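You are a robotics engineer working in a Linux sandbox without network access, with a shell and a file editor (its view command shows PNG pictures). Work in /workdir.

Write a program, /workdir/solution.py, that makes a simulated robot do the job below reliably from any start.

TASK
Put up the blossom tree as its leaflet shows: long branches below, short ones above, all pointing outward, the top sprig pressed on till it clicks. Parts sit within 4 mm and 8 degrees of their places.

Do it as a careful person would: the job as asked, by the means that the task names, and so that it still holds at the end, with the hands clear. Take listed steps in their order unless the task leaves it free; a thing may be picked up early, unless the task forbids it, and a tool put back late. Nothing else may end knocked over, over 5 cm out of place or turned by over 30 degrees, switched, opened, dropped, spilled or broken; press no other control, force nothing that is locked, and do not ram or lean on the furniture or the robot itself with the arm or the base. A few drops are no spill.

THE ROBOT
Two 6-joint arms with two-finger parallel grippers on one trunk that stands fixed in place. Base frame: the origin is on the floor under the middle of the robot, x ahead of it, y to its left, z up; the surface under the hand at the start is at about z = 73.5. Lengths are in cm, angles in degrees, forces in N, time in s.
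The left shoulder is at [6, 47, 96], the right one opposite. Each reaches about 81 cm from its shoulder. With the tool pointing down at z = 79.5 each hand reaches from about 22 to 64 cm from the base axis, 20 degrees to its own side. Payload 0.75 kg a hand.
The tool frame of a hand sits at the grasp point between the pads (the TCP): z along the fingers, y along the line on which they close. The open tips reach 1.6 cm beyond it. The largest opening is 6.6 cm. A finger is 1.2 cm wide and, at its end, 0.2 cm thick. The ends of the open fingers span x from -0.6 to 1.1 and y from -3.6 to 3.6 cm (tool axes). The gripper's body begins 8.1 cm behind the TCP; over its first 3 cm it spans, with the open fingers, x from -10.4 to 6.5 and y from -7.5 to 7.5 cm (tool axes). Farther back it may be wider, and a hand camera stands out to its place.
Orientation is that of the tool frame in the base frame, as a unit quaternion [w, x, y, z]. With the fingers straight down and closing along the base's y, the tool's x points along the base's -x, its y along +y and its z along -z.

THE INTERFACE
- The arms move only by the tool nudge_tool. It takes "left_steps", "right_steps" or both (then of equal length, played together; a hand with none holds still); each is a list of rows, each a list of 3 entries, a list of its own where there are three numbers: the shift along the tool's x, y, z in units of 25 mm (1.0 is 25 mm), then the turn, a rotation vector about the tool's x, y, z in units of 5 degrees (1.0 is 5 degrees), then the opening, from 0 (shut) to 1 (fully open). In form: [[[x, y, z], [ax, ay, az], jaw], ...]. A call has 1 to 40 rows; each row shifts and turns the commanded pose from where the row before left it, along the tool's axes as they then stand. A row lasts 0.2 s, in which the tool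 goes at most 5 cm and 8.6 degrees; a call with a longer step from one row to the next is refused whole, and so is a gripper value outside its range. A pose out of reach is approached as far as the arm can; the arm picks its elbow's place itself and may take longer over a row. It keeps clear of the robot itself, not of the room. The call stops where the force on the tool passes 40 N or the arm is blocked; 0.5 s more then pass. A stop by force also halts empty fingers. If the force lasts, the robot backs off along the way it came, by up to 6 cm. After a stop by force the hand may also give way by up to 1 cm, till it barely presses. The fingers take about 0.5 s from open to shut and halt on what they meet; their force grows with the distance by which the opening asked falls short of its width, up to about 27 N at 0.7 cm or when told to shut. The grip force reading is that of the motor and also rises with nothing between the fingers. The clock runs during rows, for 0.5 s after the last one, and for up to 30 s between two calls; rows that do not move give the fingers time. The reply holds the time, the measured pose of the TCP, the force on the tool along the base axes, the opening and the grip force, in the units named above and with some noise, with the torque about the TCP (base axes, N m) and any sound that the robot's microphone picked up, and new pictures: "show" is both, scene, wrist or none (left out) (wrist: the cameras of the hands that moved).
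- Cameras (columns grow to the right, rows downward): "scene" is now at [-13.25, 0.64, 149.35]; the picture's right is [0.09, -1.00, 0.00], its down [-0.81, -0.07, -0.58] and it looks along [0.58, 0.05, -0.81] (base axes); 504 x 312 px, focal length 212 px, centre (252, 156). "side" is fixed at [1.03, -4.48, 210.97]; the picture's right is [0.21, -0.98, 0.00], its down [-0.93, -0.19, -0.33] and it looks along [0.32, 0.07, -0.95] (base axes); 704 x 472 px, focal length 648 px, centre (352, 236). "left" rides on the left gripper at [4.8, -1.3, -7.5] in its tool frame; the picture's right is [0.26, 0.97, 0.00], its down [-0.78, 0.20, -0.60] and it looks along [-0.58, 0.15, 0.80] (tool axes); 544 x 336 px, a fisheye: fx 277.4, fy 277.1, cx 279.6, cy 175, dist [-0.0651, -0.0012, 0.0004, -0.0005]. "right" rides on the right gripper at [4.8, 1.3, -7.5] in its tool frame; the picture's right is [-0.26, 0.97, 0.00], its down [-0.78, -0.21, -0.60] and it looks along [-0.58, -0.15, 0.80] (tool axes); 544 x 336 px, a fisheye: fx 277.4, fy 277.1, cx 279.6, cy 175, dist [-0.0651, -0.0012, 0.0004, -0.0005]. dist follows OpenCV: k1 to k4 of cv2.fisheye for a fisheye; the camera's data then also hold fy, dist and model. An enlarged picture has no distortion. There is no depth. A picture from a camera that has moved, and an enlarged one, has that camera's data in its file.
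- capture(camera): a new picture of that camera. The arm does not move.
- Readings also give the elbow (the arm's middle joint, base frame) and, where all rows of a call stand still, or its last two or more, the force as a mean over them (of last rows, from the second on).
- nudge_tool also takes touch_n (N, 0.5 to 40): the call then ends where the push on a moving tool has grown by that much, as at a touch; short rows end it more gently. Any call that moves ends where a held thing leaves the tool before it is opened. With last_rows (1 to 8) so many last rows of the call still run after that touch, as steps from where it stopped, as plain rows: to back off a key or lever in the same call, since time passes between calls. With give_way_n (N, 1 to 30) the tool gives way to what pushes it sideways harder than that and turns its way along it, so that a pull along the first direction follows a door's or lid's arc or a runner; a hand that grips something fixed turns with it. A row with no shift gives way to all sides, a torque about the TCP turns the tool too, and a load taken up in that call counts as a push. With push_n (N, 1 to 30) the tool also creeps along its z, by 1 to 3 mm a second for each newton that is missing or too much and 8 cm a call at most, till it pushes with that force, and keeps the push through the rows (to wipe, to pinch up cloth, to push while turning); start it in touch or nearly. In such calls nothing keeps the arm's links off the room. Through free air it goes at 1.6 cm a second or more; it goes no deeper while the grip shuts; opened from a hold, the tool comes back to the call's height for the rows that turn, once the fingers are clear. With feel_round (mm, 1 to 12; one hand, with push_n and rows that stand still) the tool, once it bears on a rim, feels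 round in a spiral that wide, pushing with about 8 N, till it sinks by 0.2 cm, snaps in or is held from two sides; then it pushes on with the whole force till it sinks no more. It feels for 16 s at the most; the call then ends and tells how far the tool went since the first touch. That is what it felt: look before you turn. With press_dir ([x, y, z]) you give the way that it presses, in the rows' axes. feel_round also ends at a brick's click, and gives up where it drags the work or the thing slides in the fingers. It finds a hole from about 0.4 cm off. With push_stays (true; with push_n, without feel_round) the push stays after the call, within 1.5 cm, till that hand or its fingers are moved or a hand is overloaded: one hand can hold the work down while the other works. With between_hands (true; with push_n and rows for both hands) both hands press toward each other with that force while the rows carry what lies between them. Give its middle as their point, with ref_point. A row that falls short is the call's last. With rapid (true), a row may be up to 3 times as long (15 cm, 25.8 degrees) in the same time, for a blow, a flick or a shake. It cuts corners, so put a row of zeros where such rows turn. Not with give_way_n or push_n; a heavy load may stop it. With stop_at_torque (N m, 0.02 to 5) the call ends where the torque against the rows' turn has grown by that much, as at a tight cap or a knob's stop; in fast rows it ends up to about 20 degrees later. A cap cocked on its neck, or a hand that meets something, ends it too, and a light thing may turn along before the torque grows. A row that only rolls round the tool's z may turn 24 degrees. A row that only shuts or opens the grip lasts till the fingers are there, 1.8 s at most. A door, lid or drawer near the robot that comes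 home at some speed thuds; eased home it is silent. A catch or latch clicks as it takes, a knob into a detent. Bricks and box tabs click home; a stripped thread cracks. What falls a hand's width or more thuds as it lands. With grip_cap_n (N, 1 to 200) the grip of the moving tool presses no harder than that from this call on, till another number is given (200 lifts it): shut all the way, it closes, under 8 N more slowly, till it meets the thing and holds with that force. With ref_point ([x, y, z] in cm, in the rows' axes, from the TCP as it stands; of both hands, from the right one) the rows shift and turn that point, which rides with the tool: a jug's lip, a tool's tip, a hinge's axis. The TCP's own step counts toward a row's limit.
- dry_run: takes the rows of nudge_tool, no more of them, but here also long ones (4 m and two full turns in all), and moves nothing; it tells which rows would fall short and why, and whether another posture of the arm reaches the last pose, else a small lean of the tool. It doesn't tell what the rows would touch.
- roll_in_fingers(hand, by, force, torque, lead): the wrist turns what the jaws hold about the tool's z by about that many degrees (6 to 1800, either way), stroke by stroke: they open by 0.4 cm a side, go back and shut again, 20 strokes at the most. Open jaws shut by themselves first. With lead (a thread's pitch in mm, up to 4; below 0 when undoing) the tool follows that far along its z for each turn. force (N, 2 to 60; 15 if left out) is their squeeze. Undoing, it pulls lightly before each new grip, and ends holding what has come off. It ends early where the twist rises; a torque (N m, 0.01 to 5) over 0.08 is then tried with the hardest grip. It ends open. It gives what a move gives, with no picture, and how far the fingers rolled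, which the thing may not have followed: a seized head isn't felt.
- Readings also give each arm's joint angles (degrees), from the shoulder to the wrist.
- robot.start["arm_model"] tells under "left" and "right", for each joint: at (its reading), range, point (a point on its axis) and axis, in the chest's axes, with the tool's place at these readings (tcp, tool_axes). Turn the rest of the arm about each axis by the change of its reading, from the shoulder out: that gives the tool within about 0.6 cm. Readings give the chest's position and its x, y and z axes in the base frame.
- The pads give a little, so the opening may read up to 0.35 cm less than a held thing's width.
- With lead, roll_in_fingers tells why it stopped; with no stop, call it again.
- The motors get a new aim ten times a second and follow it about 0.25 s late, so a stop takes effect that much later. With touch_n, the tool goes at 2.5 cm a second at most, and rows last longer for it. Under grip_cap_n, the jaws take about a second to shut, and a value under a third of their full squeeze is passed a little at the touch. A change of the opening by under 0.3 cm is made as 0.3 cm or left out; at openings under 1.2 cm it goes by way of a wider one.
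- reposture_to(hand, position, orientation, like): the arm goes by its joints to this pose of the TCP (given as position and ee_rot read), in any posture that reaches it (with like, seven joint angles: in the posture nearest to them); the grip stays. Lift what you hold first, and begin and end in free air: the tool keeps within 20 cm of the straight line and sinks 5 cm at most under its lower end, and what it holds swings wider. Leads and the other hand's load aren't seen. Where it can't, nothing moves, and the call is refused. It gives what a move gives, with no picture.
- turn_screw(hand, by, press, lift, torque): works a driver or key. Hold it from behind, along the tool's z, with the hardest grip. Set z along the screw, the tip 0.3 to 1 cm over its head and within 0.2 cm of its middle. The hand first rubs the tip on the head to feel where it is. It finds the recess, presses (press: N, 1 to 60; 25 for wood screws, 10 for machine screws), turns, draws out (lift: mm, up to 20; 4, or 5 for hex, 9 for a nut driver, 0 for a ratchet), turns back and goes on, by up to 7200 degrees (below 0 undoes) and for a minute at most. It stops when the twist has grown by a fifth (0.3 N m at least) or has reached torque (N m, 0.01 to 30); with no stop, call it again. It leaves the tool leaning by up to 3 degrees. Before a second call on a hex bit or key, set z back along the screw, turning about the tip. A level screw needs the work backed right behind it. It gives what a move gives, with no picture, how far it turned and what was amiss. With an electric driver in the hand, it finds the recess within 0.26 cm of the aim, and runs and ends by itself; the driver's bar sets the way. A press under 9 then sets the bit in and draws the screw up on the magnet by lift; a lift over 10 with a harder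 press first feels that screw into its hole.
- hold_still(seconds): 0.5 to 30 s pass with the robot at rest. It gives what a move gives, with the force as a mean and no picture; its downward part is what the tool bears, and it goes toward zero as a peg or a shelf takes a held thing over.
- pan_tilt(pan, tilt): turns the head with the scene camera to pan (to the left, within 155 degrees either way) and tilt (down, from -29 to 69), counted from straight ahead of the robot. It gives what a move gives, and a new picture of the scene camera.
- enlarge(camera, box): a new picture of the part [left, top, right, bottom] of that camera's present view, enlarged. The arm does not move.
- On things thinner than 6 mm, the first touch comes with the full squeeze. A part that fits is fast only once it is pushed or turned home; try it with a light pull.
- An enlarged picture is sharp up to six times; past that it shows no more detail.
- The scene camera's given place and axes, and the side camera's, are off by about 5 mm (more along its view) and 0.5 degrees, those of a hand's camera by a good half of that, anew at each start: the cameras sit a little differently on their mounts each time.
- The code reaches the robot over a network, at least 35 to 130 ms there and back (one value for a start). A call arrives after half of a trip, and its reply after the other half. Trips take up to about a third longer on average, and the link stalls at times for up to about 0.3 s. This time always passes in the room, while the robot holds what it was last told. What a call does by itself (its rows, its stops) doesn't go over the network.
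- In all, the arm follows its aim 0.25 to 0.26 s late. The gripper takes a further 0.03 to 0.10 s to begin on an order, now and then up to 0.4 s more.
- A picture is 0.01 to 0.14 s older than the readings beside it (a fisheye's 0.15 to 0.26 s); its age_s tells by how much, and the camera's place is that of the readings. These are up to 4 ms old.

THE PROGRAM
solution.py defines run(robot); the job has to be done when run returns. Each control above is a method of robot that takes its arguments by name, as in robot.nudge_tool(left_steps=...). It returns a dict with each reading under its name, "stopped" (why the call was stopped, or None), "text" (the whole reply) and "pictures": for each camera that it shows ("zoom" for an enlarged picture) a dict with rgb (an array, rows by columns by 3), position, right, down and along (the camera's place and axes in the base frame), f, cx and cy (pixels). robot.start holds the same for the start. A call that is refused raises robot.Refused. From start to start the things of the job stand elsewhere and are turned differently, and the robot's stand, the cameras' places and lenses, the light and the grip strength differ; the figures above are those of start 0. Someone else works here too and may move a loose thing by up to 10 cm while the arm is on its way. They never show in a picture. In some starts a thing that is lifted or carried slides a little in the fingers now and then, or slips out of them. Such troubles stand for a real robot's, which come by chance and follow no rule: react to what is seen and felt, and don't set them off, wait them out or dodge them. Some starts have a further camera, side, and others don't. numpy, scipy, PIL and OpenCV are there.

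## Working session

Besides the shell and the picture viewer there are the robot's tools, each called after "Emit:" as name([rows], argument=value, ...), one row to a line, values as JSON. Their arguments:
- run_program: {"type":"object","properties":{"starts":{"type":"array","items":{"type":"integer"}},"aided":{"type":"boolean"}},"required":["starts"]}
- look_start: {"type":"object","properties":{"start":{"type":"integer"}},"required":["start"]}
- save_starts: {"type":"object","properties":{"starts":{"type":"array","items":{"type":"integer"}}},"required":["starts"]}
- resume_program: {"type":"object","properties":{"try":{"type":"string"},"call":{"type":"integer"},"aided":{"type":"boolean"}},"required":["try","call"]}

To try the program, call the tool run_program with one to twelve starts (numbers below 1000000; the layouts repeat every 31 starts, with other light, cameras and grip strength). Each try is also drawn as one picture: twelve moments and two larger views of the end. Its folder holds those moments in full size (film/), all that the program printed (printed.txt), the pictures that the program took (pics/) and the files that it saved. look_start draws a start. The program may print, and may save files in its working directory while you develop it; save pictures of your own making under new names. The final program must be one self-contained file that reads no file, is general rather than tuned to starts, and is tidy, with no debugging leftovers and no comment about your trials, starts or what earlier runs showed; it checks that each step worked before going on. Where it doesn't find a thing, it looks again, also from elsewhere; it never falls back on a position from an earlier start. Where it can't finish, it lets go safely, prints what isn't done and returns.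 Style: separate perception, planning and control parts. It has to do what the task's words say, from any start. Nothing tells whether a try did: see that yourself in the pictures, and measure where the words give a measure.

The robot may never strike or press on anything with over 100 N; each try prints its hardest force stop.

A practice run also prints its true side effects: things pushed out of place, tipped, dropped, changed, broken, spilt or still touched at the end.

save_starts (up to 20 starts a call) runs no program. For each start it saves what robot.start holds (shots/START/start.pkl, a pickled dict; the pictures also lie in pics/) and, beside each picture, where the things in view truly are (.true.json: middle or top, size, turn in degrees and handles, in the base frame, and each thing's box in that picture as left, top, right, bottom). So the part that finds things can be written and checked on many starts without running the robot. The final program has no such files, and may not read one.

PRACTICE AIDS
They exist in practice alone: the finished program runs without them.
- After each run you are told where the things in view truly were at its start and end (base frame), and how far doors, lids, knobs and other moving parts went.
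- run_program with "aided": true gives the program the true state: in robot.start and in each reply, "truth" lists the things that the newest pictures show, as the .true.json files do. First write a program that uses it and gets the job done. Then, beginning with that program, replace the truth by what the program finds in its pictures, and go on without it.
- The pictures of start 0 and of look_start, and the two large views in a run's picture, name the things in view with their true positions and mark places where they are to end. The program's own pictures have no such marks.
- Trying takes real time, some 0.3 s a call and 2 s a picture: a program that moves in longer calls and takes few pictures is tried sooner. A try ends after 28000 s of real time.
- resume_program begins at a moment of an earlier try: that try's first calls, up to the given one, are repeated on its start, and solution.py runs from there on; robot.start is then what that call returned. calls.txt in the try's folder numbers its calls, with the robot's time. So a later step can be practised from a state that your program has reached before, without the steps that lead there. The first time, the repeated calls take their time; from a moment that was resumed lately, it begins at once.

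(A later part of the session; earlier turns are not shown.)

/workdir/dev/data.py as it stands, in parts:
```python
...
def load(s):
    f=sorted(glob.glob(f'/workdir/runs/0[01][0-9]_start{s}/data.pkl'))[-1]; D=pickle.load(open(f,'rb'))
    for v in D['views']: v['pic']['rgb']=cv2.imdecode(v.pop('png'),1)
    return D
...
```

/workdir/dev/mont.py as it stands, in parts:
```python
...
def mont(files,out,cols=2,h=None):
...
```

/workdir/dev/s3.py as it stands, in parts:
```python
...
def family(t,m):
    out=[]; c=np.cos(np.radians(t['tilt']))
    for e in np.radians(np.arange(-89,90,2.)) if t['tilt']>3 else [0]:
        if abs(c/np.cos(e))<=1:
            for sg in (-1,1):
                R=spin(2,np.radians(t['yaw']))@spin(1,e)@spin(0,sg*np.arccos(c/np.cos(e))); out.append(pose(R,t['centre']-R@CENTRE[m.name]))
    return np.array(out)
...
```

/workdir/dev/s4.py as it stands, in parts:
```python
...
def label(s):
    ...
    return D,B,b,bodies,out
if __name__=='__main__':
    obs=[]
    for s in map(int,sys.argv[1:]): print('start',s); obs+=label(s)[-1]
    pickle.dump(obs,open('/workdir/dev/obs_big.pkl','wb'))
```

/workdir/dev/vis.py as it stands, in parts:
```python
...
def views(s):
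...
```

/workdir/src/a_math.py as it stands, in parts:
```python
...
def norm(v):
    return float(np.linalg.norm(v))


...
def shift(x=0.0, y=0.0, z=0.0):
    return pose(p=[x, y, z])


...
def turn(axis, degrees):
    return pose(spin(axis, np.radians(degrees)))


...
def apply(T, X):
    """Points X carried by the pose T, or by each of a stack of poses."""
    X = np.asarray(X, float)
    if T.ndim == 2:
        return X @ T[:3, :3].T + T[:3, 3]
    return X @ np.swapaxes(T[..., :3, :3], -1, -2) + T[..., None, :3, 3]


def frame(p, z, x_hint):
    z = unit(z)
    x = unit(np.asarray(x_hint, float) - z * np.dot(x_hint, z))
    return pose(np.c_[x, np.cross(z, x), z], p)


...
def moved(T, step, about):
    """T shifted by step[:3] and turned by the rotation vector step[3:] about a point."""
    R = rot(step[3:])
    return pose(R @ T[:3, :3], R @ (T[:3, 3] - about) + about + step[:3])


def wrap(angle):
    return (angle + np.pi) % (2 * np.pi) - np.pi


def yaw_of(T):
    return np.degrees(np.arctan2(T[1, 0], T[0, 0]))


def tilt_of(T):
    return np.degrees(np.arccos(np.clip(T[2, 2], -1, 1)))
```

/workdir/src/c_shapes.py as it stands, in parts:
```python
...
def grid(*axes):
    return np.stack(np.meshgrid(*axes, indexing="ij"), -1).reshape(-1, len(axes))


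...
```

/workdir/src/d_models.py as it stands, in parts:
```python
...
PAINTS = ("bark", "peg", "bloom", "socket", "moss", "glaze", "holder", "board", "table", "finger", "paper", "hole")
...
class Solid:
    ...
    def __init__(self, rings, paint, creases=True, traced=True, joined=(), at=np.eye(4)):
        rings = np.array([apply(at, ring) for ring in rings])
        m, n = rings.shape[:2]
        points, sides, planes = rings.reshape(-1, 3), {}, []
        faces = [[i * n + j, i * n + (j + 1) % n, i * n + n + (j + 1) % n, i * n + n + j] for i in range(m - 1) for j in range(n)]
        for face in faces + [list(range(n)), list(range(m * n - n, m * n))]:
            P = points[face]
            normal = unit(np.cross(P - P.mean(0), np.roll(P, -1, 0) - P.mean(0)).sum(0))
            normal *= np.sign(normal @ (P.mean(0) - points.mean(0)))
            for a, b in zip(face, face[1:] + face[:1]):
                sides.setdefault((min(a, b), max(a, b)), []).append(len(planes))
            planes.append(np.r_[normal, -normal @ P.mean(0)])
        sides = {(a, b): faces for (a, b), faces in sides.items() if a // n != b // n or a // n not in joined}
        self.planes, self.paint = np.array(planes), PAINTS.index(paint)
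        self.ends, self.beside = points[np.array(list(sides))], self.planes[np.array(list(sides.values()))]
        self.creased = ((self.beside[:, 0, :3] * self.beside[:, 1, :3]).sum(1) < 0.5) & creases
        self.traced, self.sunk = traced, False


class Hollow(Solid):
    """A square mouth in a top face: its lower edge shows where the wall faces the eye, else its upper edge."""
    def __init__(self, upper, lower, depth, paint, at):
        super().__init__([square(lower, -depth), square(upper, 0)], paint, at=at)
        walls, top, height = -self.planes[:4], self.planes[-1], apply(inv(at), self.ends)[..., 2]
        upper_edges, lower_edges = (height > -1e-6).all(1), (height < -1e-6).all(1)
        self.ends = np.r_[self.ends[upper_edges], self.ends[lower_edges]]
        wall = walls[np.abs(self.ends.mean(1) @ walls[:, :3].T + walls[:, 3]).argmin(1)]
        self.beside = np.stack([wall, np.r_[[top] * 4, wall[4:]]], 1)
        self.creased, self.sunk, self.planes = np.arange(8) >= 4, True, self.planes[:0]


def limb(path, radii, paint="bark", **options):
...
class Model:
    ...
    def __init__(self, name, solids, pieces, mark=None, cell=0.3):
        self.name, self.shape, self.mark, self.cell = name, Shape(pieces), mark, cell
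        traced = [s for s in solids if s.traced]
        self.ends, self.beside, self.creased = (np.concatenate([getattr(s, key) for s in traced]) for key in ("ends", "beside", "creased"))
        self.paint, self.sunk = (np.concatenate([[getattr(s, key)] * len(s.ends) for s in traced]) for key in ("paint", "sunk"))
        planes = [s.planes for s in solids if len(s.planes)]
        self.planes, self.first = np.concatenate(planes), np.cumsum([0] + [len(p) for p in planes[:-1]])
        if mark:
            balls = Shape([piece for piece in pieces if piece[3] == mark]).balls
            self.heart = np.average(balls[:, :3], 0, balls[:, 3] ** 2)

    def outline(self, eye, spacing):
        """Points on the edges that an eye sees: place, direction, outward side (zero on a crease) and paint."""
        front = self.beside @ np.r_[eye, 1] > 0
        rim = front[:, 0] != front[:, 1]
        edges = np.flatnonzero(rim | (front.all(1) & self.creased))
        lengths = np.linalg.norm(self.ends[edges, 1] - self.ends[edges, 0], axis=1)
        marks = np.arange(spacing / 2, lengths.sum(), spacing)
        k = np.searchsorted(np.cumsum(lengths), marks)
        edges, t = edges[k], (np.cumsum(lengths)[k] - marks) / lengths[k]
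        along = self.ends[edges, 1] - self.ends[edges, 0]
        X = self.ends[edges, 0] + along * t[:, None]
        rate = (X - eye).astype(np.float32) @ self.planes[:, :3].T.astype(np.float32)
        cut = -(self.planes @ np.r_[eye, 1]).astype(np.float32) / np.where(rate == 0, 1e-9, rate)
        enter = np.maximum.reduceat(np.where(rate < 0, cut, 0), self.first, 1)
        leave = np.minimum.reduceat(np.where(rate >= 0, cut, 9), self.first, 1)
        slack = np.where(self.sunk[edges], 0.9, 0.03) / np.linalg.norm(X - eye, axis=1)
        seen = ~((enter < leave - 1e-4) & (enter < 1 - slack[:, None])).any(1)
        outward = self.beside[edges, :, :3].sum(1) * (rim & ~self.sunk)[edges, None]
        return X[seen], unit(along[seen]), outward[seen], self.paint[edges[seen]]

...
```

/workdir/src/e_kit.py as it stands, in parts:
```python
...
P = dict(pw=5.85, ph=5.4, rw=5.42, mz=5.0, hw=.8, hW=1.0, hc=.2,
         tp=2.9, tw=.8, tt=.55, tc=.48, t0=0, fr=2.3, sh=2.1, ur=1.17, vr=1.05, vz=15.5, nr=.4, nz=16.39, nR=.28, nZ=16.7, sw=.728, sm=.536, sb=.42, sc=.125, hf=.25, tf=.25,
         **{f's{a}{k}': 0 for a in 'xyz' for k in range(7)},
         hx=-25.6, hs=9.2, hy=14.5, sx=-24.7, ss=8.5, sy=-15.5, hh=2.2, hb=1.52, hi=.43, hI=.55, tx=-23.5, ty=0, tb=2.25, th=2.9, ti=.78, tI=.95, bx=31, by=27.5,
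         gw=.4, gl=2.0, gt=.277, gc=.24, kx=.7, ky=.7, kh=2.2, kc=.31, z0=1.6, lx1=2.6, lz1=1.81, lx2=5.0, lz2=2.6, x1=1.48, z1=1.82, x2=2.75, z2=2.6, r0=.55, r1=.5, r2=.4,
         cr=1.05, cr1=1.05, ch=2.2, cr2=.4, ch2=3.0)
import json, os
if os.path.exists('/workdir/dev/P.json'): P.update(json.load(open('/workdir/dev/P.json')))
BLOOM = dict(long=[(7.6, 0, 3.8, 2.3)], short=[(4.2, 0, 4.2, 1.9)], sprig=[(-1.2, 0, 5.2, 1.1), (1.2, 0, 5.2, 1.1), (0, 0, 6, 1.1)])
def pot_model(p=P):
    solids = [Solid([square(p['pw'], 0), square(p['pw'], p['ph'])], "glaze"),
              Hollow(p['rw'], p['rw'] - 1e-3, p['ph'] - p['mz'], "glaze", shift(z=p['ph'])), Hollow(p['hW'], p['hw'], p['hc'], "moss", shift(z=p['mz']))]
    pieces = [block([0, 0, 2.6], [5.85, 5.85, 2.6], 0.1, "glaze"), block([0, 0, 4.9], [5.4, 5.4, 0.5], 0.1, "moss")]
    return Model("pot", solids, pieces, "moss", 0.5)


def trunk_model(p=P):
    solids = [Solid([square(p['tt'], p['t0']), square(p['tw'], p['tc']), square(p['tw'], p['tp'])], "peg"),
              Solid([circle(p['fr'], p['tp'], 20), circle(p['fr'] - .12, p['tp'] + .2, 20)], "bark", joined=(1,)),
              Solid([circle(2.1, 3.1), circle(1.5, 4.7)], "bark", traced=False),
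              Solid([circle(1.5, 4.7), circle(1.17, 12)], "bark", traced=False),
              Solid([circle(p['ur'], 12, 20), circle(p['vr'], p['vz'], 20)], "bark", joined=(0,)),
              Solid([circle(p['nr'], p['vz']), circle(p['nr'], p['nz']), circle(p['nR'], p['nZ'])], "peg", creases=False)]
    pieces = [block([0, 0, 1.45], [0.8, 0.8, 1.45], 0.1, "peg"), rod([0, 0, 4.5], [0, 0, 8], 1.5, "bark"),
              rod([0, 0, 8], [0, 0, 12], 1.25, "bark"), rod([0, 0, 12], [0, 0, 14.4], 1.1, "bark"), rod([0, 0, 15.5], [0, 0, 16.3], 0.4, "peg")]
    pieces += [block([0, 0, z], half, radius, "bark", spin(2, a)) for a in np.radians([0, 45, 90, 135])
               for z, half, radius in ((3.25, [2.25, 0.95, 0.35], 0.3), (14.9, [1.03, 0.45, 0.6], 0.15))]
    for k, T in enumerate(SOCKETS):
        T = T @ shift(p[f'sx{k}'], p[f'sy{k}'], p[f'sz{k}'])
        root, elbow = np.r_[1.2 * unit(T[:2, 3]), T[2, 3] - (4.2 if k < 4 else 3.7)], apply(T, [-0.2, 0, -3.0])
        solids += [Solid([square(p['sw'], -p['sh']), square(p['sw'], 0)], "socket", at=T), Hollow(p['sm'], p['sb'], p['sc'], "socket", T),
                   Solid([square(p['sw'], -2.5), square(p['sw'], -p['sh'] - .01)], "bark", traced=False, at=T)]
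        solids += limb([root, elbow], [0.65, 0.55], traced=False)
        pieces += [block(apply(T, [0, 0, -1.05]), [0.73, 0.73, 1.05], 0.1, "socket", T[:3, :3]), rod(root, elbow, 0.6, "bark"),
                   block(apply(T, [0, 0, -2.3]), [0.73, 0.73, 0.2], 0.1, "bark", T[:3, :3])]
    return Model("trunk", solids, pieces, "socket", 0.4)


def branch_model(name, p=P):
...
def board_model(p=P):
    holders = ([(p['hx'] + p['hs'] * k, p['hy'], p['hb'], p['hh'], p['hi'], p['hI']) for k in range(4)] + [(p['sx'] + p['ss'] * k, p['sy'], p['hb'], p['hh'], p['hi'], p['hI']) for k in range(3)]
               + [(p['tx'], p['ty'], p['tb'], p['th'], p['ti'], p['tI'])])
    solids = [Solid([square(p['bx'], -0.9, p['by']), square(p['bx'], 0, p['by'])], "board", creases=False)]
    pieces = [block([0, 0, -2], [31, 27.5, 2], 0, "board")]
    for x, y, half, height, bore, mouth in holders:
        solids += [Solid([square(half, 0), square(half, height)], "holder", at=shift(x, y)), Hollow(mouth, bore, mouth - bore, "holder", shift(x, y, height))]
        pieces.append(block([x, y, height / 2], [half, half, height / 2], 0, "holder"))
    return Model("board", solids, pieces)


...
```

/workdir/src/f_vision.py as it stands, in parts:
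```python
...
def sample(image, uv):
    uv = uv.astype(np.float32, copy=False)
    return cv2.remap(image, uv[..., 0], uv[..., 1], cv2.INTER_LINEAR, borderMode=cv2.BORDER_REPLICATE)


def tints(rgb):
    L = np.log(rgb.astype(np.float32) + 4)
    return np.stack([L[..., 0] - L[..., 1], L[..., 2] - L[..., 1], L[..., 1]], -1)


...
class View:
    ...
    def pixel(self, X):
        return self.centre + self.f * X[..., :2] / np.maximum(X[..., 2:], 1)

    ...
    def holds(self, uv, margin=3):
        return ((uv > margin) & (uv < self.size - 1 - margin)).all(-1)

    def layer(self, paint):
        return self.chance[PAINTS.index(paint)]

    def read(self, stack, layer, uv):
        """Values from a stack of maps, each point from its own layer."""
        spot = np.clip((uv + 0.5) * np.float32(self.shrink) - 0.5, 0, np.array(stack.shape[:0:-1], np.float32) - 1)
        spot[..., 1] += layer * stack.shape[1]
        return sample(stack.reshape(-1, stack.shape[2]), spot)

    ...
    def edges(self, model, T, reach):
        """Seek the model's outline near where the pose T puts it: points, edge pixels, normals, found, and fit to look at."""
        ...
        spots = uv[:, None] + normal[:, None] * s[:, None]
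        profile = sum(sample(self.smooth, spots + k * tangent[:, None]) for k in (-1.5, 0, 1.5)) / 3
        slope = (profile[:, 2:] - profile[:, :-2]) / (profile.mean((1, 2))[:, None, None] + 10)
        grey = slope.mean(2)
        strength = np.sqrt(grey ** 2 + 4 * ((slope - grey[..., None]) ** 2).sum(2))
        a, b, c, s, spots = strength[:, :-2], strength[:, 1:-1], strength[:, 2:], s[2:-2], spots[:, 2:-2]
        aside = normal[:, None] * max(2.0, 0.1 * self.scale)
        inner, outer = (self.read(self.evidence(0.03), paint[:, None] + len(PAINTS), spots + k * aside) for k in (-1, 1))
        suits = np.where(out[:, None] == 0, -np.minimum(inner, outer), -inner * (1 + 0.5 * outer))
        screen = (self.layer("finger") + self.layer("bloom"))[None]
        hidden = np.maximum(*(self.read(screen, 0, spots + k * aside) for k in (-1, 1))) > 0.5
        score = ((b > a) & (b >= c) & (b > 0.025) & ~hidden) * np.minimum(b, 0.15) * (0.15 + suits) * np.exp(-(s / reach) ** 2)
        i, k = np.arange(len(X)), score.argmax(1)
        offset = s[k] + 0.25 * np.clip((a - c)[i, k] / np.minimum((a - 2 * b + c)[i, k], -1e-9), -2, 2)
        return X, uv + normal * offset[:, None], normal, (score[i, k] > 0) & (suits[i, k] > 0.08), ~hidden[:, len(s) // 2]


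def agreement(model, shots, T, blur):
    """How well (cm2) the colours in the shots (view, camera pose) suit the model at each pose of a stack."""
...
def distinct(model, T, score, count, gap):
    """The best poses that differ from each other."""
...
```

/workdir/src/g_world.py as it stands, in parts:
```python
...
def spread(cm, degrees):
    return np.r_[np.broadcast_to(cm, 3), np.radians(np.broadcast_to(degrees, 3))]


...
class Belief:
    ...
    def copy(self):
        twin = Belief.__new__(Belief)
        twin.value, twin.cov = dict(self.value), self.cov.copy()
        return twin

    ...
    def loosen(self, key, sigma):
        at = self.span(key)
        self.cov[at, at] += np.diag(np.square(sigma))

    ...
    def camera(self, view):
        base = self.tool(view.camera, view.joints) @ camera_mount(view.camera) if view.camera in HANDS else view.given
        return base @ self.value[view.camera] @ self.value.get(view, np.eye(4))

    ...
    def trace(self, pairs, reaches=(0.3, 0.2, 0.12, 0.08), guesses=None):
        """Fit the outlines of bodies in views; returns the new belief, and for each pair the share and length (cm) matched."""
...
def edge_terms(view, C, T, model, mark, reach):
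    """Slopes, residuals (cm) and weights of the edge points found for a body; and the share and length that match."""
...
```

```bash
cd /workdir; python - <<'E'
s=open('src/d_models.py').read()
s=s.replace('''        outward = self.beside[edges, :, :3].sum(1) * (rim & ~self.sunk)[edges, None]
''','''        outward = np.where(self.sunk[edges, None], self.outward[edges], self.outward[edges] * rim[edges, None])
''')
s=s.replace('''self.ends, self.beside, self.creased = (np.concatenate([getattr(s, key) for s in traced]) for key in ("ends", "beside", "creased"))''',
'''self.ends, self.beside, self.creased, self.outward = (np.concatenate([getattr(s, key) for s in traced])
                                                              for key in ("ends", "beside", "creased", "outward"))''')
s=s.replace('''        self.traced, self.sunk = traced, False
''','''        self.traced, self.sunk, self.outward = traced, False, self.beside[..., :3].sum(1)
''')
s=s.replace('''        self.creased, self.sunk, self.planes = np.arange(8) >= 4, True, self.planes[:0]
''','''        self.creased, self.sunk, self.planes = np.arange(8) >= 4, True, self.planes[:0]
        self.outward = self.ends.mean(1) - np.repeat(self.ends.reshape(2, 8, 3).mean(1), 4, 0)
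''')
open('src/d_models.py','w').write(s)
s=open('src/e_kit.py').read()
s=s.replace('''p['ph'] - p['mz'], "glaze",''','''p['ph'] - p['mz'], "moss",''').replace('''p['hc'], "moss",''','''p['hc'], "hole",''').replace('''p['sc'], "socket", T)''','''p['sc'], "hole", T)''')
s=s.replace('''Hollow(mouth, bore, mouth - bore, "holder", shift(x, y, height))''','''Hollow(bore + 1e-3, bore, 1e-2, "hole", shift(x, y, height - mouth))''')
s=s.replace("hI=.55","hI=.3").replace("tI=.95","tI=.4")
open('src/e_kit.py','w').write(s)
s=open('src/f_vision.py').read()
s=s.replace('''        suits = np.where(out[:, None] == 0, -np.minimum(inner, outer), -inner * (1 + 0.5 * outer))
''','''        suits = np.where(out[:, None] == 0, -np.maximum(inner, outer), -inner * (1 + 0.5 * outer))
        suits = np.where(paint[:, None] == PAINTS.index("hole"), grey[:, 1:-1] > 0, suits)
''')
open('src/f_vision.py','w').write(s)
E
cat > dev/pfit.py <<'E'
from s4 import *
import json,e_kit
BUILD=dict(pot=pot_model,trunk=trunk_model,long=lambda p:branch_model('long',p),short=lambda p:branch_model('short',p),sprig=sprig_model,board=board_model)
def pfit(groups,keys,rounds=4,reach=.15,sig=.15):
    """groups: list of (model name, [(view, offset pose)], T, sigma): thing pose in view = offset@T"""
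    p=dict(P); p0=dict(p)
    for it in range(rounds):
        M={n:BUILD[n](p) for n in {g[0] for g in groups}}
        dE={n:np.stack([(BUILD[n]({**p,k:p[k]+.002}).ends-M[n].ends)/.002 for k in keys],-1) for n in M}
        H=np.eye(len(keys))/sig**2; g_=np.array([p[k]-p0[k] for k in keys])/sig**2; back=[]; Q=[]
        for G in groups:
            n,shots,T=G[:3]; m=M[n]; Js=[];Ks=[];rs=[];ws=[]
            for w,C in shots:
                rc=reach*(1 if it<2 else .6); mark=w.edges(m,inv(C)@T,round(max(2,rc*w.scale))); 
                if not len(mark[0]): continue
                J,r,wt,q=edge_terms(w,C,T,m,mark,rc); X=mark[0]; Q.append(q[0])
                a,d=m.ends[:,0],m.ends[:,1]-m.ends[:,0]; t=np.clip(np.einsum('nek,ek->ne',X[:,None]-a,d)/((d*d).sum(1)+1e-12),0,1)
                e=np.linalg.norm(X[:,None]-a-t[...,None]*d,axis=2).argmin(1); t=t[np.arange(len(X)),e][:,None,None]
                Js.append(J); rs.append(r); ws.append(wt); Ks.append(np.einsum('nk,nkp->np',J[:,:3]@T[:3,:3],dE[n][e,0]*(1-t)+dE[n][e,1]*t))
            J,K,r,wt=map(np.concatenate,(Js,Ks,rs,ws)); A=np.linalg.inv((J.T*wt)@J+np.diag(spread(1,5)**-2)); Bm=(J.T*wt)@K; b=(J.T*wt)@r
            H+=(K.T*wt)@K-Bm.T@A@Bm; g_+=(K.T*wt)@r-Bm.T@A@b; back.append((A,Bm,b))
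        dp=-np.linalg.solve(H,g_)
        for k,d in zip(keys,dp): p[k]+=d
        for G,(A,Bm,b) in zip(groups,back): G[2]=moved(G[2],-A@(b+Bm@dp),apply(G[2],M[G[0]].shape.middle))
        print('round',it,'quality',np.mean(Q).round(3))
    print({k:f'{p[k]:.3f}±{s:.3f}' for k,s in zip(keys,np.sqrt(np.diag(np.linalg.inv(H))))})
    return {k:round(float(p[k]),3) for k in keys}
def save(d):
    f='/workdir/dev/P.json'; old=json.load(open(f)) if os.path.exists(f) else {}; json.dump({**old,**d},open(f,'w'))
import os
if __name__=='__main__':
    obs=pickle.load(open('/workdir/dev/obs_big.pkl','rb')); G={'pot':[],'trunk':[]}; last=None
    for s,i,n,g in obs:
        if s!=last: D=views(s); last=s
        G[n].append([n,[(mk(D['V'][i]),np.eye(4))],g])
    save(pfit(G['pot'],['ph','rw','mz','hw','hW','hc'],6,.25))
    save(pfit(G['trunk'],['tp','tw','tt','tc','t0','fr','sh','ur','vr','vz','nr','nz','nR','nZ','sw','sm','sb','sc'],5))
    pfit(G['trunk'],[f's{a}{k}' for k in range(7) for a in 'xyz'],2,sig=.02)
E
dev/py dev/s4.py 13 19 4 10 12 16 17 | grep blue | awk '{printf "%s\n",$0}' | cut -c1-100; dev/py dev/pfit.py
```

```text
left blue glaze [  0.84 109.96] [0.19 0.06] [[  0.83 110.12]] 2.3
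left blue glaze [ 0.97 86.07] [0.11 0.24] [[ 0.97 85.24]] 4.1
right blue glaze [ 0.88 81.25] [0.31 0.37] [[ 0.86 80.19]] 9.6
right blue glaze [ 0.55 60.74] [0.07 0.09] [[  0.8  102.03]] 6.0
left blue glaze [ 0.9  84.89] [0.6  0.39] [[ 0.91 85.81]] 14.9
left blue glaze [ 0.82 97.72] [0.11 0.32] [[  0.84 102.38]] 11.4
right blue glaze [ 0.67 78.19] [0.16 0.08] [[ 0.68 79.1 ]] 9.8
right blue glaze [ 0.55 61.36] [0.23 0.31] [[ 0.39 43.65]] 29.5
right blue glaze [ 0.51 58.79] [0.7  0.95] [[ 0.48 55.87]] 12.3
right blue glaze [  0.98 104.91] [0.51 0.46] [[  0.98 104.63]] 15.1
left blue glaze [ 0.66 84.44] [0.7  0.77] [[ 0.68 85.99]] 17.7
left blue glaze [  0.89 105.84] [0.31 0.34] [[  0.87 102.99]] 38.8
right blue glaze [  0.84 101.11] [0.31 0.29] [[  0.83 100.78]] 23.4
right blue glaze [ 0.8  93.14] [0.08 0.18] [[ 0.62 72.8 ]] 5.3
left blue glaze [ 0.61 77.75] [0.56 0.52] [[ 0.42 52.71]] 20.4
left blue glaze [ 0.54 69.99] [0.6  1.09] [[ 0.55 71.55]] 46.1
right blue glaze [ 0.85 94.85] [0.39 0.41] [[ 0.85 95.32]] 27.2
right blue glaze [ 0.84 92.98] [0.16 0.38] [[ 0.88 96.84]] 21.4
left blue glaze [  0.89 120.31] [0.28 0.29] [[  0.87 116.66]] 4.6
left blue glaze [ 0.82 71.94] [0.39 0.49] [[ 0.84 74.1 ]] 4.4
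right blue glaze [ 0.58 63.08] [0.4  1.08] [[ 0.64 68.33]] 35.8
right blue glaze [ 0.64 49.11] [0.16 0.13] [[ 0.6  45.83]] 20.1
left blue glaze [ 0.86 92.88] [0.29 0.31] [[ 0.85 92.74]] 6.4
left blue glaze [ 0.98 91.89] [0.09 0.19] [[ 0.97 91.6 ]] 6.4
right blue glaze [ 0.77 81.36] [0.12 0.17] [[ 0.77 81.36]] 3.6
right blue glaze [  0.91 100.28] [0.09 0.11] [[ 0.9  99.23]] 2.8
round 0 quality 0.774
round 1 quality 0.837
round 2 quality 0.861
round 3 quality 0.862
round 4 quality 0.864
round 5 quality 0.865
{'ph': '5.382±0.005', 'rw': '5.394±0.002', 'mz': '4.946±0.005', 'hw': '0.820±0.004', 'hW': '0.944±0.009', 'hc': '0.156±0.008'}
round 0 quality 0.833
round 1 quality 0.837
round 2 quality 0.84
round 3 quality 0.84
round 4 quality 0.842
{'tp': '2.844±0.007', 'tw': '0.801±0.003', 'tt': '0.595±0.009', 'tc': '0.418±0.020', 't0': '-0.007±0.009', 'fr': '2.299±0.003', 'sh': '2.105±0.002', 'ur': '1.170±0.003', 'vr': '1.043±0.002', 'vz': '15.499±0.003', 'nr': '0.396±0.003', 'nz': '16.378±0.031', 'nR': '0.285±0.011', 'nZ': '16.695±0.011', 'sw': '0.728±0.001', 'sm': '0.530±0.005', 'sb': '0.412±0.001', 'sc': '0.121±0.003'}
round 0 quality 0.831
round 1 quality 0.834
{'sx0': '-0.003±0.003', 'sy0': '0.003±0.005', 'sz0': '0.017±0.004', 'sx1': '-0.006±0.003', 'sy1': '-0.001±0.005', 'sz1': '0.016±0.004', 'sx2': '-0.007±0.003', 'sy2': '0.003±0.005', 'sz2': '0.016±0.004', 'sx3': '-0.004±0.003', 'sy3': '0.002±0.005', 'sz3': '0.015±0.004', 'sx4': '-0.003±0.003', 'sy4': '-0.002±0.003', 'sz4': '0.008±0.003', 'sx5': '-0.002±0.003', 'sy5': '0.001±0.003', 'sz5': '0.009±0.003', 'sx6': '-0.001±0.003', 'sy6': '0.003±0.003', 'sz6': '0.007±0.003'}
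```

```bash
cd /workdir; cat > dev/s5.py <<'E'
from s4 import *
def label_all(s):
    D,B,b,bodies,out=label(s); S=D['S']; V=D['V']
    for x in bodies.values():
        if x.model in (POT,TRUNK): continue
        ws=[mk(v) for v in V if bodies[tuple(v['centre'])] is x]
        if not ws: continue
        shots=[(w,B.camera(w)) for w in ws]; F=family(x.t,x.model); m=x.model
        F=np.concatenate([shift(*d)@F for d in grid(*[[-.4,0,.4]]*3)]); sc=agreement(m,shots,F,.15)
        F=F[distinct(m,F,sc,5,1.)]; best=None
        for T in F:
            B1=B.copy(); B1.put(x,T,spread(.4,6)); B2,q=B1.trace([(w,x) for w in ws],reaches=(.5,.4,.3,.2,.12,.08))
            if best is None or q[:,1].sum()>best[1][:,1].sum(): best=(B2,q)
        B2,q=best; T=B2.value[x]
        print('  *',m.name,q[:,0],round(B2.surprise,1),apply(inv(T),x.t['centre']),round(tilt_of(T)),x.t['tilt'],round(yaw_of(T)),x.t['yaw'])
        if np.sort(q[:,0])[-2]>.55 and abs(tilt_of(T)-x.t['tilt'])<4: B=B2
    rec=[]
    for i,v in enumerate(V):
        w=mk(v); x=bodies[tuple(v['centre'])]
        if x not in B.value: continue
        B2,q=B.trace([(w,x)],reaches=(.15,.1,.08)); B3=B.copy(); B3.loosen(x,spread(.1,.3)); B3,q=B3.trace([(w,x)],reaches=(.2,.15,.1,.08))
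        C=B.value[x]@inv(inv(B3.camera(w))@B3.value[x]); rec.append((i,list(bodies.values()).index(x),C,q[0]))
    return dict(views=rec,things=[(x.model.name,B.value.get(x),x.t) for x in bodies.values()],board=B.value[b],scene=B.camera(S),cal={k:v for k,v in B.value.items() if not isinstance(k,Body)})
if __name__=='__main__':
    L={}
    for s in map(int,sys.argv[1:]): print('* start',s); L[s]=label_all(s)
    pickle.dump(L,open('/workdir/dev/labels.pkl','wb'))
E
dev/py dev/s5.py 13 19 4 10 12 16 17 | grep '\*'
```

```text
* start 13
  * long [0.96 0.96 0.64] 16.5 [ 5.2  -0.09  2.39] 28 28 -119 -119.0
  * long [0.98 0.97 0.75] 2.0 [5.15 0.03 2.44] 42 42 69 69.0
  * long [0.95 0.93 0.86] 2.4 [5.13 0.31 2.33] 55 55 97 97.0
  * long [0.93 0.92 0.97] 5.6 [5.3  0.33 2.26] 78 78 126 125.0
  * short [0.88 0.82 0.83] 7.6 [ 2.95 -0.24  2.06] 127 127 86 86.0
  * short [0.2  0.53 0.81 0.58] 2.6 [ 3.03 -0.44  2.19] 1 1 -88 -88.0
  * short [0.53 0.82 0.01 0.44] 1.6 [ 3.14 -0.47  2.24] 2 1 -88 -88.0
  * sprig [0.9  0.87 0.97] 1.6 [0.1  0.25 3.45] 93 92 93 92.0
* start 19
  * long [0.97 0.95 0.95] 6.9 [5.23 0.12 2.09] 58 58 117 116.0
  * long [0.77 0.89 0.77] 6.9 [5.07 0.19 2.1 ] 57 57 45 44.0
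  * long [0.88 0.74 0.68 0.52] 7.8 [5.01 0.1  2.23] 2 2 92 92.0
  * long [0.62 0.47 0.95 0.71] 2.2 [4.98 0.05 2.15] 2 2 92 92.0
  * short [0.72 0.89 0.9 ] 11.1 [2.87 0.22 2.87] 86 87 129 128.0
  * short [0.85 0.98 0.25] 12.1 [ 2.39 -0.59  1.96] 127 127 108 108.0
  * short [0.94 0.98 0.95] 9.1 [ 3.45 -0.5   2.55] 125 125 -99 -100.0
  * sprig [0.95 0.92 0.97] 4.9 [ 0.21 -0.81  3.37] 92 92 -152 -148.0
* start 4
  * long [0.84 0.89 0.94] 1.0 [ 5.6  -0.21  2.7 ] 58 58 -98 -99.0
  * long [0.58 0.83 0.61 0.67] 1.5 [5.16 0.54 2.14] 2 2 91 91.0
  * long [0.73 0.74 0.1  0.7 ] 2.7 [5.28 0.52 2.16] 2 2 91 91.0
  * long [0.4  0.76 0.9  0.68] 4.5 [5.19 0.55 2.07] 2 2 91 91.0
  * short [0.96 0.99 0.77] 9.1 [ 2.75 -0.17  1.75] 44 44 42 41.0
  * short [0.95 0.88 0.88] 12.2 [ 3.26 -0.07  2.67] 127 127 -114 -114.0
  * short [0.98 0.97 0.82] 3.0 [ 2.71 -0.5   1.73] 120 121 106 105.0
  * sprig [0.87 1.   0.95] 3.8 [ 0.2  -0.7   3.32] 92 92 176 180.0
* start 10
  * long [0.74 0.98 0.86] 18.2 [5.95 0.07 2.73] 53 53 -42 -42.0
  * long [0.26 0.39 0.23] 4.3 [5.27 0.33 2.24] 23 28 -96 -98.0
  * long [0.28 0.25 0.24 0.62] 13.3 [ 5.43 -0.29  2.85] 2 2 91 90.0
  * long [0.07 0.55 0.22 0.51] 41.0 [ 4.35 -0.46  3.65] 9 2 88 90.0
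  * short [0.71 0.75 0.9 ] 17.0 [2.46 0.09 1.94] 105 105 -160 -160.0
  * short [0.87 0.94 0.9 ] 9.9 [3.55 0.03 2.27] 34 34 -16 -17.0
  * short [0.78 0.95 0.83] 1.8 [ 3.55 -0.35  2.23] 127 127 3 3.0
  * sprig [0.88 0.97 0.93] 4.6 [0.03 0.08 2.93] 92 92 -116 -116.0
* start 12
  * long [0.3  0.16 0.33] 14.2 [ 4.84 -0.35  2.34] 52 53 -144 -149.0
  * long [0.69 0.94 0.93 0.57] 13.5 [5.26 0.42 2.24] 2 2 91 90.0
  * long [0.6  0.61 0.65 0.63] 9.9 [5.28 0.42 2.24] 2 2 91 90.0
  * long [0.84 0.75 0.66 0.71] 4.0 [5.28 0.47 2.23] 2 2 90 90.0
  * short [0.56 0.82 0.95] 6.4 [ 2.83 -0.34  1.9 ] 87 87 -45 -46.0
  * short [0.96 0.97 0.98] 2.3 [ 2.72 -0.07  2.01] 127 127 14 13.0
  * short [0.96 0.93 0.95] 2.3 [ 2.89 -0.41  1.86] 87 87 -55 -55.0
  * sprig [0.86 0.81 0.88] 2.2 [0.16 0.18 3.24] 93 92 93 93.0
* start 16
  * long [0.71 0.8  0.64 0.87] 3.2 [ 5.52 -0.07  2.5 ] 1 2 88 88.0
  * long [0.84 0.92 0.93] 1.5 [5.38 0.19 2.61] 51 51 103 103.0
  * long [0.66 0.67 0.62 0.63] 3.3 [5.41 0.01 2.61] 2 2 88 88.0
  * long [0.95 0.57 0.8 ] 1.3 [ 5.37 -0.07  2.53] 54 53 -36 -36.0
  * short [0.9  0.91 0.88] 32.9 [ 3.13 -0.42  2.12] 141 141 -29 -29.0
  * short [0.8  0.86 0.9 ] 11.3 [ 3.14 -0.11  2.13] 127 127 86 86.0
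  * short [0.95 0.97 0.86] 3.4 [ 3.18 -0.28  2.16] 127 127 38 38.0
  * sprig [0.98 0.91 0.84] 14.8 [0.25 0.09 3.22] 104 104 -35 -26.0
* start 17
  * long [0.83 0.72 0.41] 1.3 [ 5.07 -0.39  2.23] 42 42 78 77.0
  * long [0.92 0.85 0.78] 4.8 [ 4.96 -0.03  2.55] 53 53 169 169.0
  * long [0.67 0.85 0.79] 2.1 [ 4.88 -0.21  2.33] 42 42 104 103.0
  * long [0.63 0.88 0.95 0.56] 1.8 [ 4.99 -0.21  2.62] 2 2 93 92.0
  * short [0.78 0.99 0.94] 12.0 [3.07 0.01 2.27] 127 127 -9 -9.0
  * short [0.83 0.91 0.61] 5.8 [ 3.26 -0.14  2.08] 88 89 -116 -117.0
  * short [0.82 0.82 0.85] 12.9 [ 2.93 -0.44  2.51] 87 87 148 147.0
  * sprig [0.97 0.99 0.97] 9.5 [-0.05  0.56  3.29] 92 92 -94 -99.0
```

```bash
cd /workdir; cat > dev/carve.py <<'E'
from s4 import *
L=pickle.load(open('/workdir/dev/labels.pkl','rb'))
box=dict(long=[(3.5,12),(-4,4),(0,7.5)],short=[(1,7.5),(-3,3),(0.5,7.5)],sprig=[(-3.4,3.4),(-2,2),(2.4,7.8)])
G={n:[np.arange(a,b,.12) for a,b in box[n]] for n in box}; X={n:grid(*G[n]) for n in box}; acc={n:np.zeros((2,len(X[n]))) for n in box}
for s in L:
    D=views(s)
    for i,k,C,q in L[s]['views']:
        n,T,t=L[s]['things'][k]
        if n not in box or q[0]<.75: continue
        w=mk(D['V'][i]); uv=w.pixel(apply(inv(C)@T,X[n])); t_=tints(w.smooth)-(D['V'][i]['tint']-BOARD_TINT); hue=t_[...,0]+t_[...,1]
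        y=(hue<-.5).astype(np.float32); f=cv2.dilate((cv2.resize(w.layer('finger')+w.layer('hole'),tuple(w.size))>.4).astype(np.uint8),np.ones((5,5))).astype(np.float32)
        a=np.concatenate([sample(np.dstack([y,f]),u[None])[0] for u in np.array_split(uv,20)]); ok=w.holds(uv)&(a[:,1]<.5)
        acc[n]+=[a[:,0]*ok,ok]
out={}; ims=[]
for n in box:
    V=(acc[n][0]/np.maximum(acc[n][1],1)).reshape([len(g) for g in G[n]]); out[n]=(G[n],V); print(n,acc[n][1].max(),[(V>t).sum()*.12**3 for t in (.7,.8,.9)])
    for ax in (1,2,0): ims.append(cv2.resize(cv2.applyColorMap((np.clip((V.max(ax).T[::-1]-.5)*2,0,1)*255).astype(np.uint8),cv2.COLORMAP_JET),None,fx=4,fy=4))
pickle.dump(out,open('/workdir/dev/carved.pkl','wb')); mont(ims,'/tmp/a.png',3)
E
dev/py dev/carve.py
```

```text
long 49.0 [np.float64(48.78316799999999), np.float64(32.951232), np.float64(18.023039999999998)]
short 52.0 [np.float64(18.050687999999997), np.float64(10.741247999999999), np.float64(3.8430719999999994)]
sprig 21.0 [np.float64(10.789631999999997), np.float64(4.755455999999999), np.float64(1.4964479999999998)]
```

View /tmp/a.png

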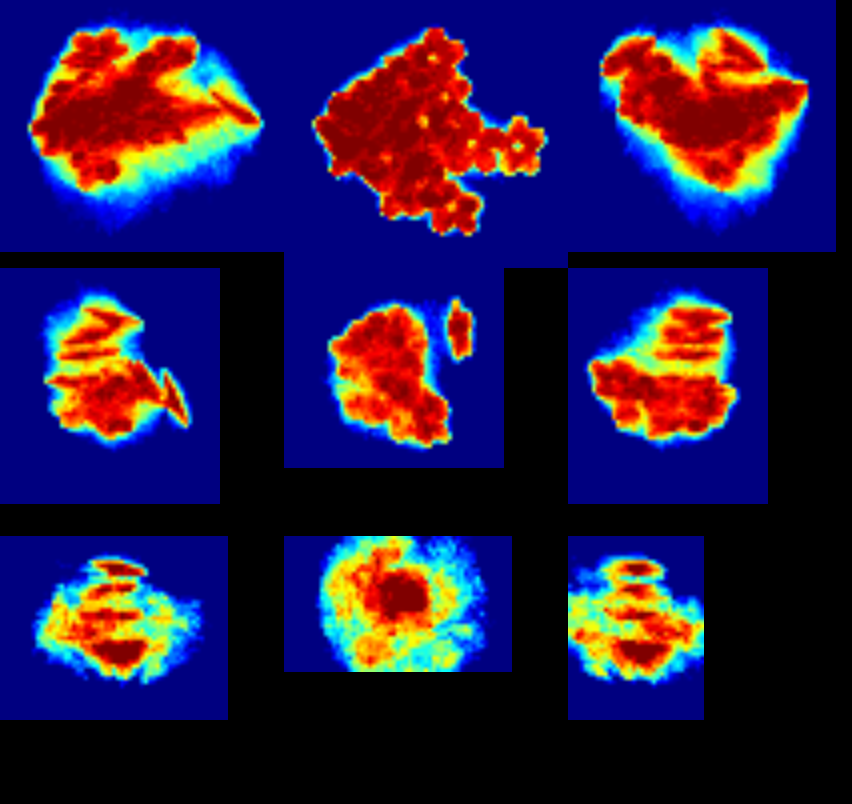

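```bash
cd /workdir; cat > dev/carve2.py <<'E'
from s4 import *
L=pickle.load(open('/workdir/dev/labels.pkl','rb')); out=pickle.load(open('/workdir/dev/carved.pkl','rb'))
G=[np.arange(-3.4,3.41,.12),np.arange(-3.4,3.41,.12),np.arange(2.4,7.8,.12)]; X=grid(*G); sh=[len(g) for g in G]
inst=[]
for s in L:
    D=views(s); acc=np.zeros((2,len(X))); T=None
    for i,k,C,q in L[s]['views']:
        n,T_,t=L[s]['things'][k]
        if n!='sprig' or q[0]<.75: continue
        T=T_; kk=k; T=frame(T[:3,3],T[:3,2],np.cross(UP,T[:3,2])); 
        if abs(wrap(np.radians(yaw_of(T)-t['yaw'])))>1.6: T=T@turn(2,180)
        w=mk(D['V'][i]); uv=w.pixel(apply(inv(C)@T,X)); t_=tints(w.smooth)-(D['V'][i]['tint']-BOARD_TINT); hue=t_[...,0]+t_[...,1]
        y=(hue<-.5).astype(np.float32); f=cv2.dilate((cv2.resize(w.layer('finger')+w.layer('hole'),tuple(w.size))>.4).astype(np.uint8),np.ones((5,5))).astype(np.float32)
        a=np.concatenate([sample(np.dstack([y,f]),u[None])[0] for u in np.array_split(uv,20)]); ok=w.holds(uv)&(a[:,1]<.5)
        acc+=[a[:,0]*ok,ok]
    inst.append([s,kk,T,acc.reshape([2]+sh).astype(np.float32),0.])
def rolled(a,ang):
    M=cv2.getRotationMatrix2D(((sh[0]-1)/2*1.0+ (0-G[0].mean())/.12,)*2,ang,1); return np.stack([cv2.warpAffine(c,M,(sh[1],sh[0])) for c in a])
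A=np.arange(-180,180,2.)
for it in range(3):
    for I in inst:
        tot=sum(rolled(J[3],J[4]) for J in inst if J is not I)
        sc=[]
        for a in A: t=tot+rolled(I[3],a); sc.append(((t[0]/np.maximum(t[1],1))**12).sum())
        I[4]=A[np.argmax(sc)]
    print([(I[0],I[4]) for I in inst])
tot=sum(rolled(J[3],J[4]) for J in inst); V=tot[0]/np.maximum(tot[1],1)
# turn so that the fan lies along x
P_=X[V.ravel()>.85,:2]; w_,v_=np.linalg.eigh(P_.T@P_); a0=np.degrees(np.arctan2(v_[1,1],v_[0,1])); a0=(a0+90)%180-90; print(a0)
best=None
for sg in (1,-1):
    t=rolled(tot,sg*a0); V=t[0]/np.maximum(t[1],1); P_=X[V.ravel()>.85,:2]
    if best is None or P_[:,1].std()<best[0]: best=(P_[:,1].std(),sg,V)
V=best[2]; print(best[:2]); out['sprig']=(G,V); pickle.dump(out,open('/workdir/dev/carved.pkl','wb'))
for s,k,T,_,a in inst:
    # +angle of cv2 (rows=x, cols=y) moves content counter-clockwise in the picture
    n,_,t=L[s]['things'][k]; L[s]['things'][k]=(n,T@turn(2,-(a+best[1]*a0)),t)
pickle.dump(L,open('/workdir/dev/labels2.pkl','wb'))
mont([cv2.resize(cv2.applyColorMap((np.clip((V.max(ax).T[::-1]-.5)*2,0,1)*255).astype(np.uint8),cv2.COLORMAP_JET),None,fx=4,fy=4) for ax in (1,2,0)],'/tmp/a.png',3)
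E
dev/py dev/carve2.py
```

```text
[(13, np.float64(0.0)), (19, np.float64(0.0)), (4, np.float64(0.0)), (10, np.float64(0.0)), (12, np.float64(0.0)), (16, np.float64(16.0)), (17, np.float64(0.0))]
[(13, np.float64(0.0)), (19, np.float64(0.0)), (4, np.float64(0.0)), (10, np.float64(0.0)), (12, np.float64(0.0)), (16, np.float64(16.0)), (17, np.float64(0.0))]
[(13, np.float64(0.0)), (19, np.float64(0.0)), (4, np.float64(0.0)), (10, np.float64(0.0)), (12, np.float64(0.0)), (16, np.float64(16.0)), (17, np.float64(0.0))]
2.12848322849041
(np.float64(0.4491382676641874), -1)
```

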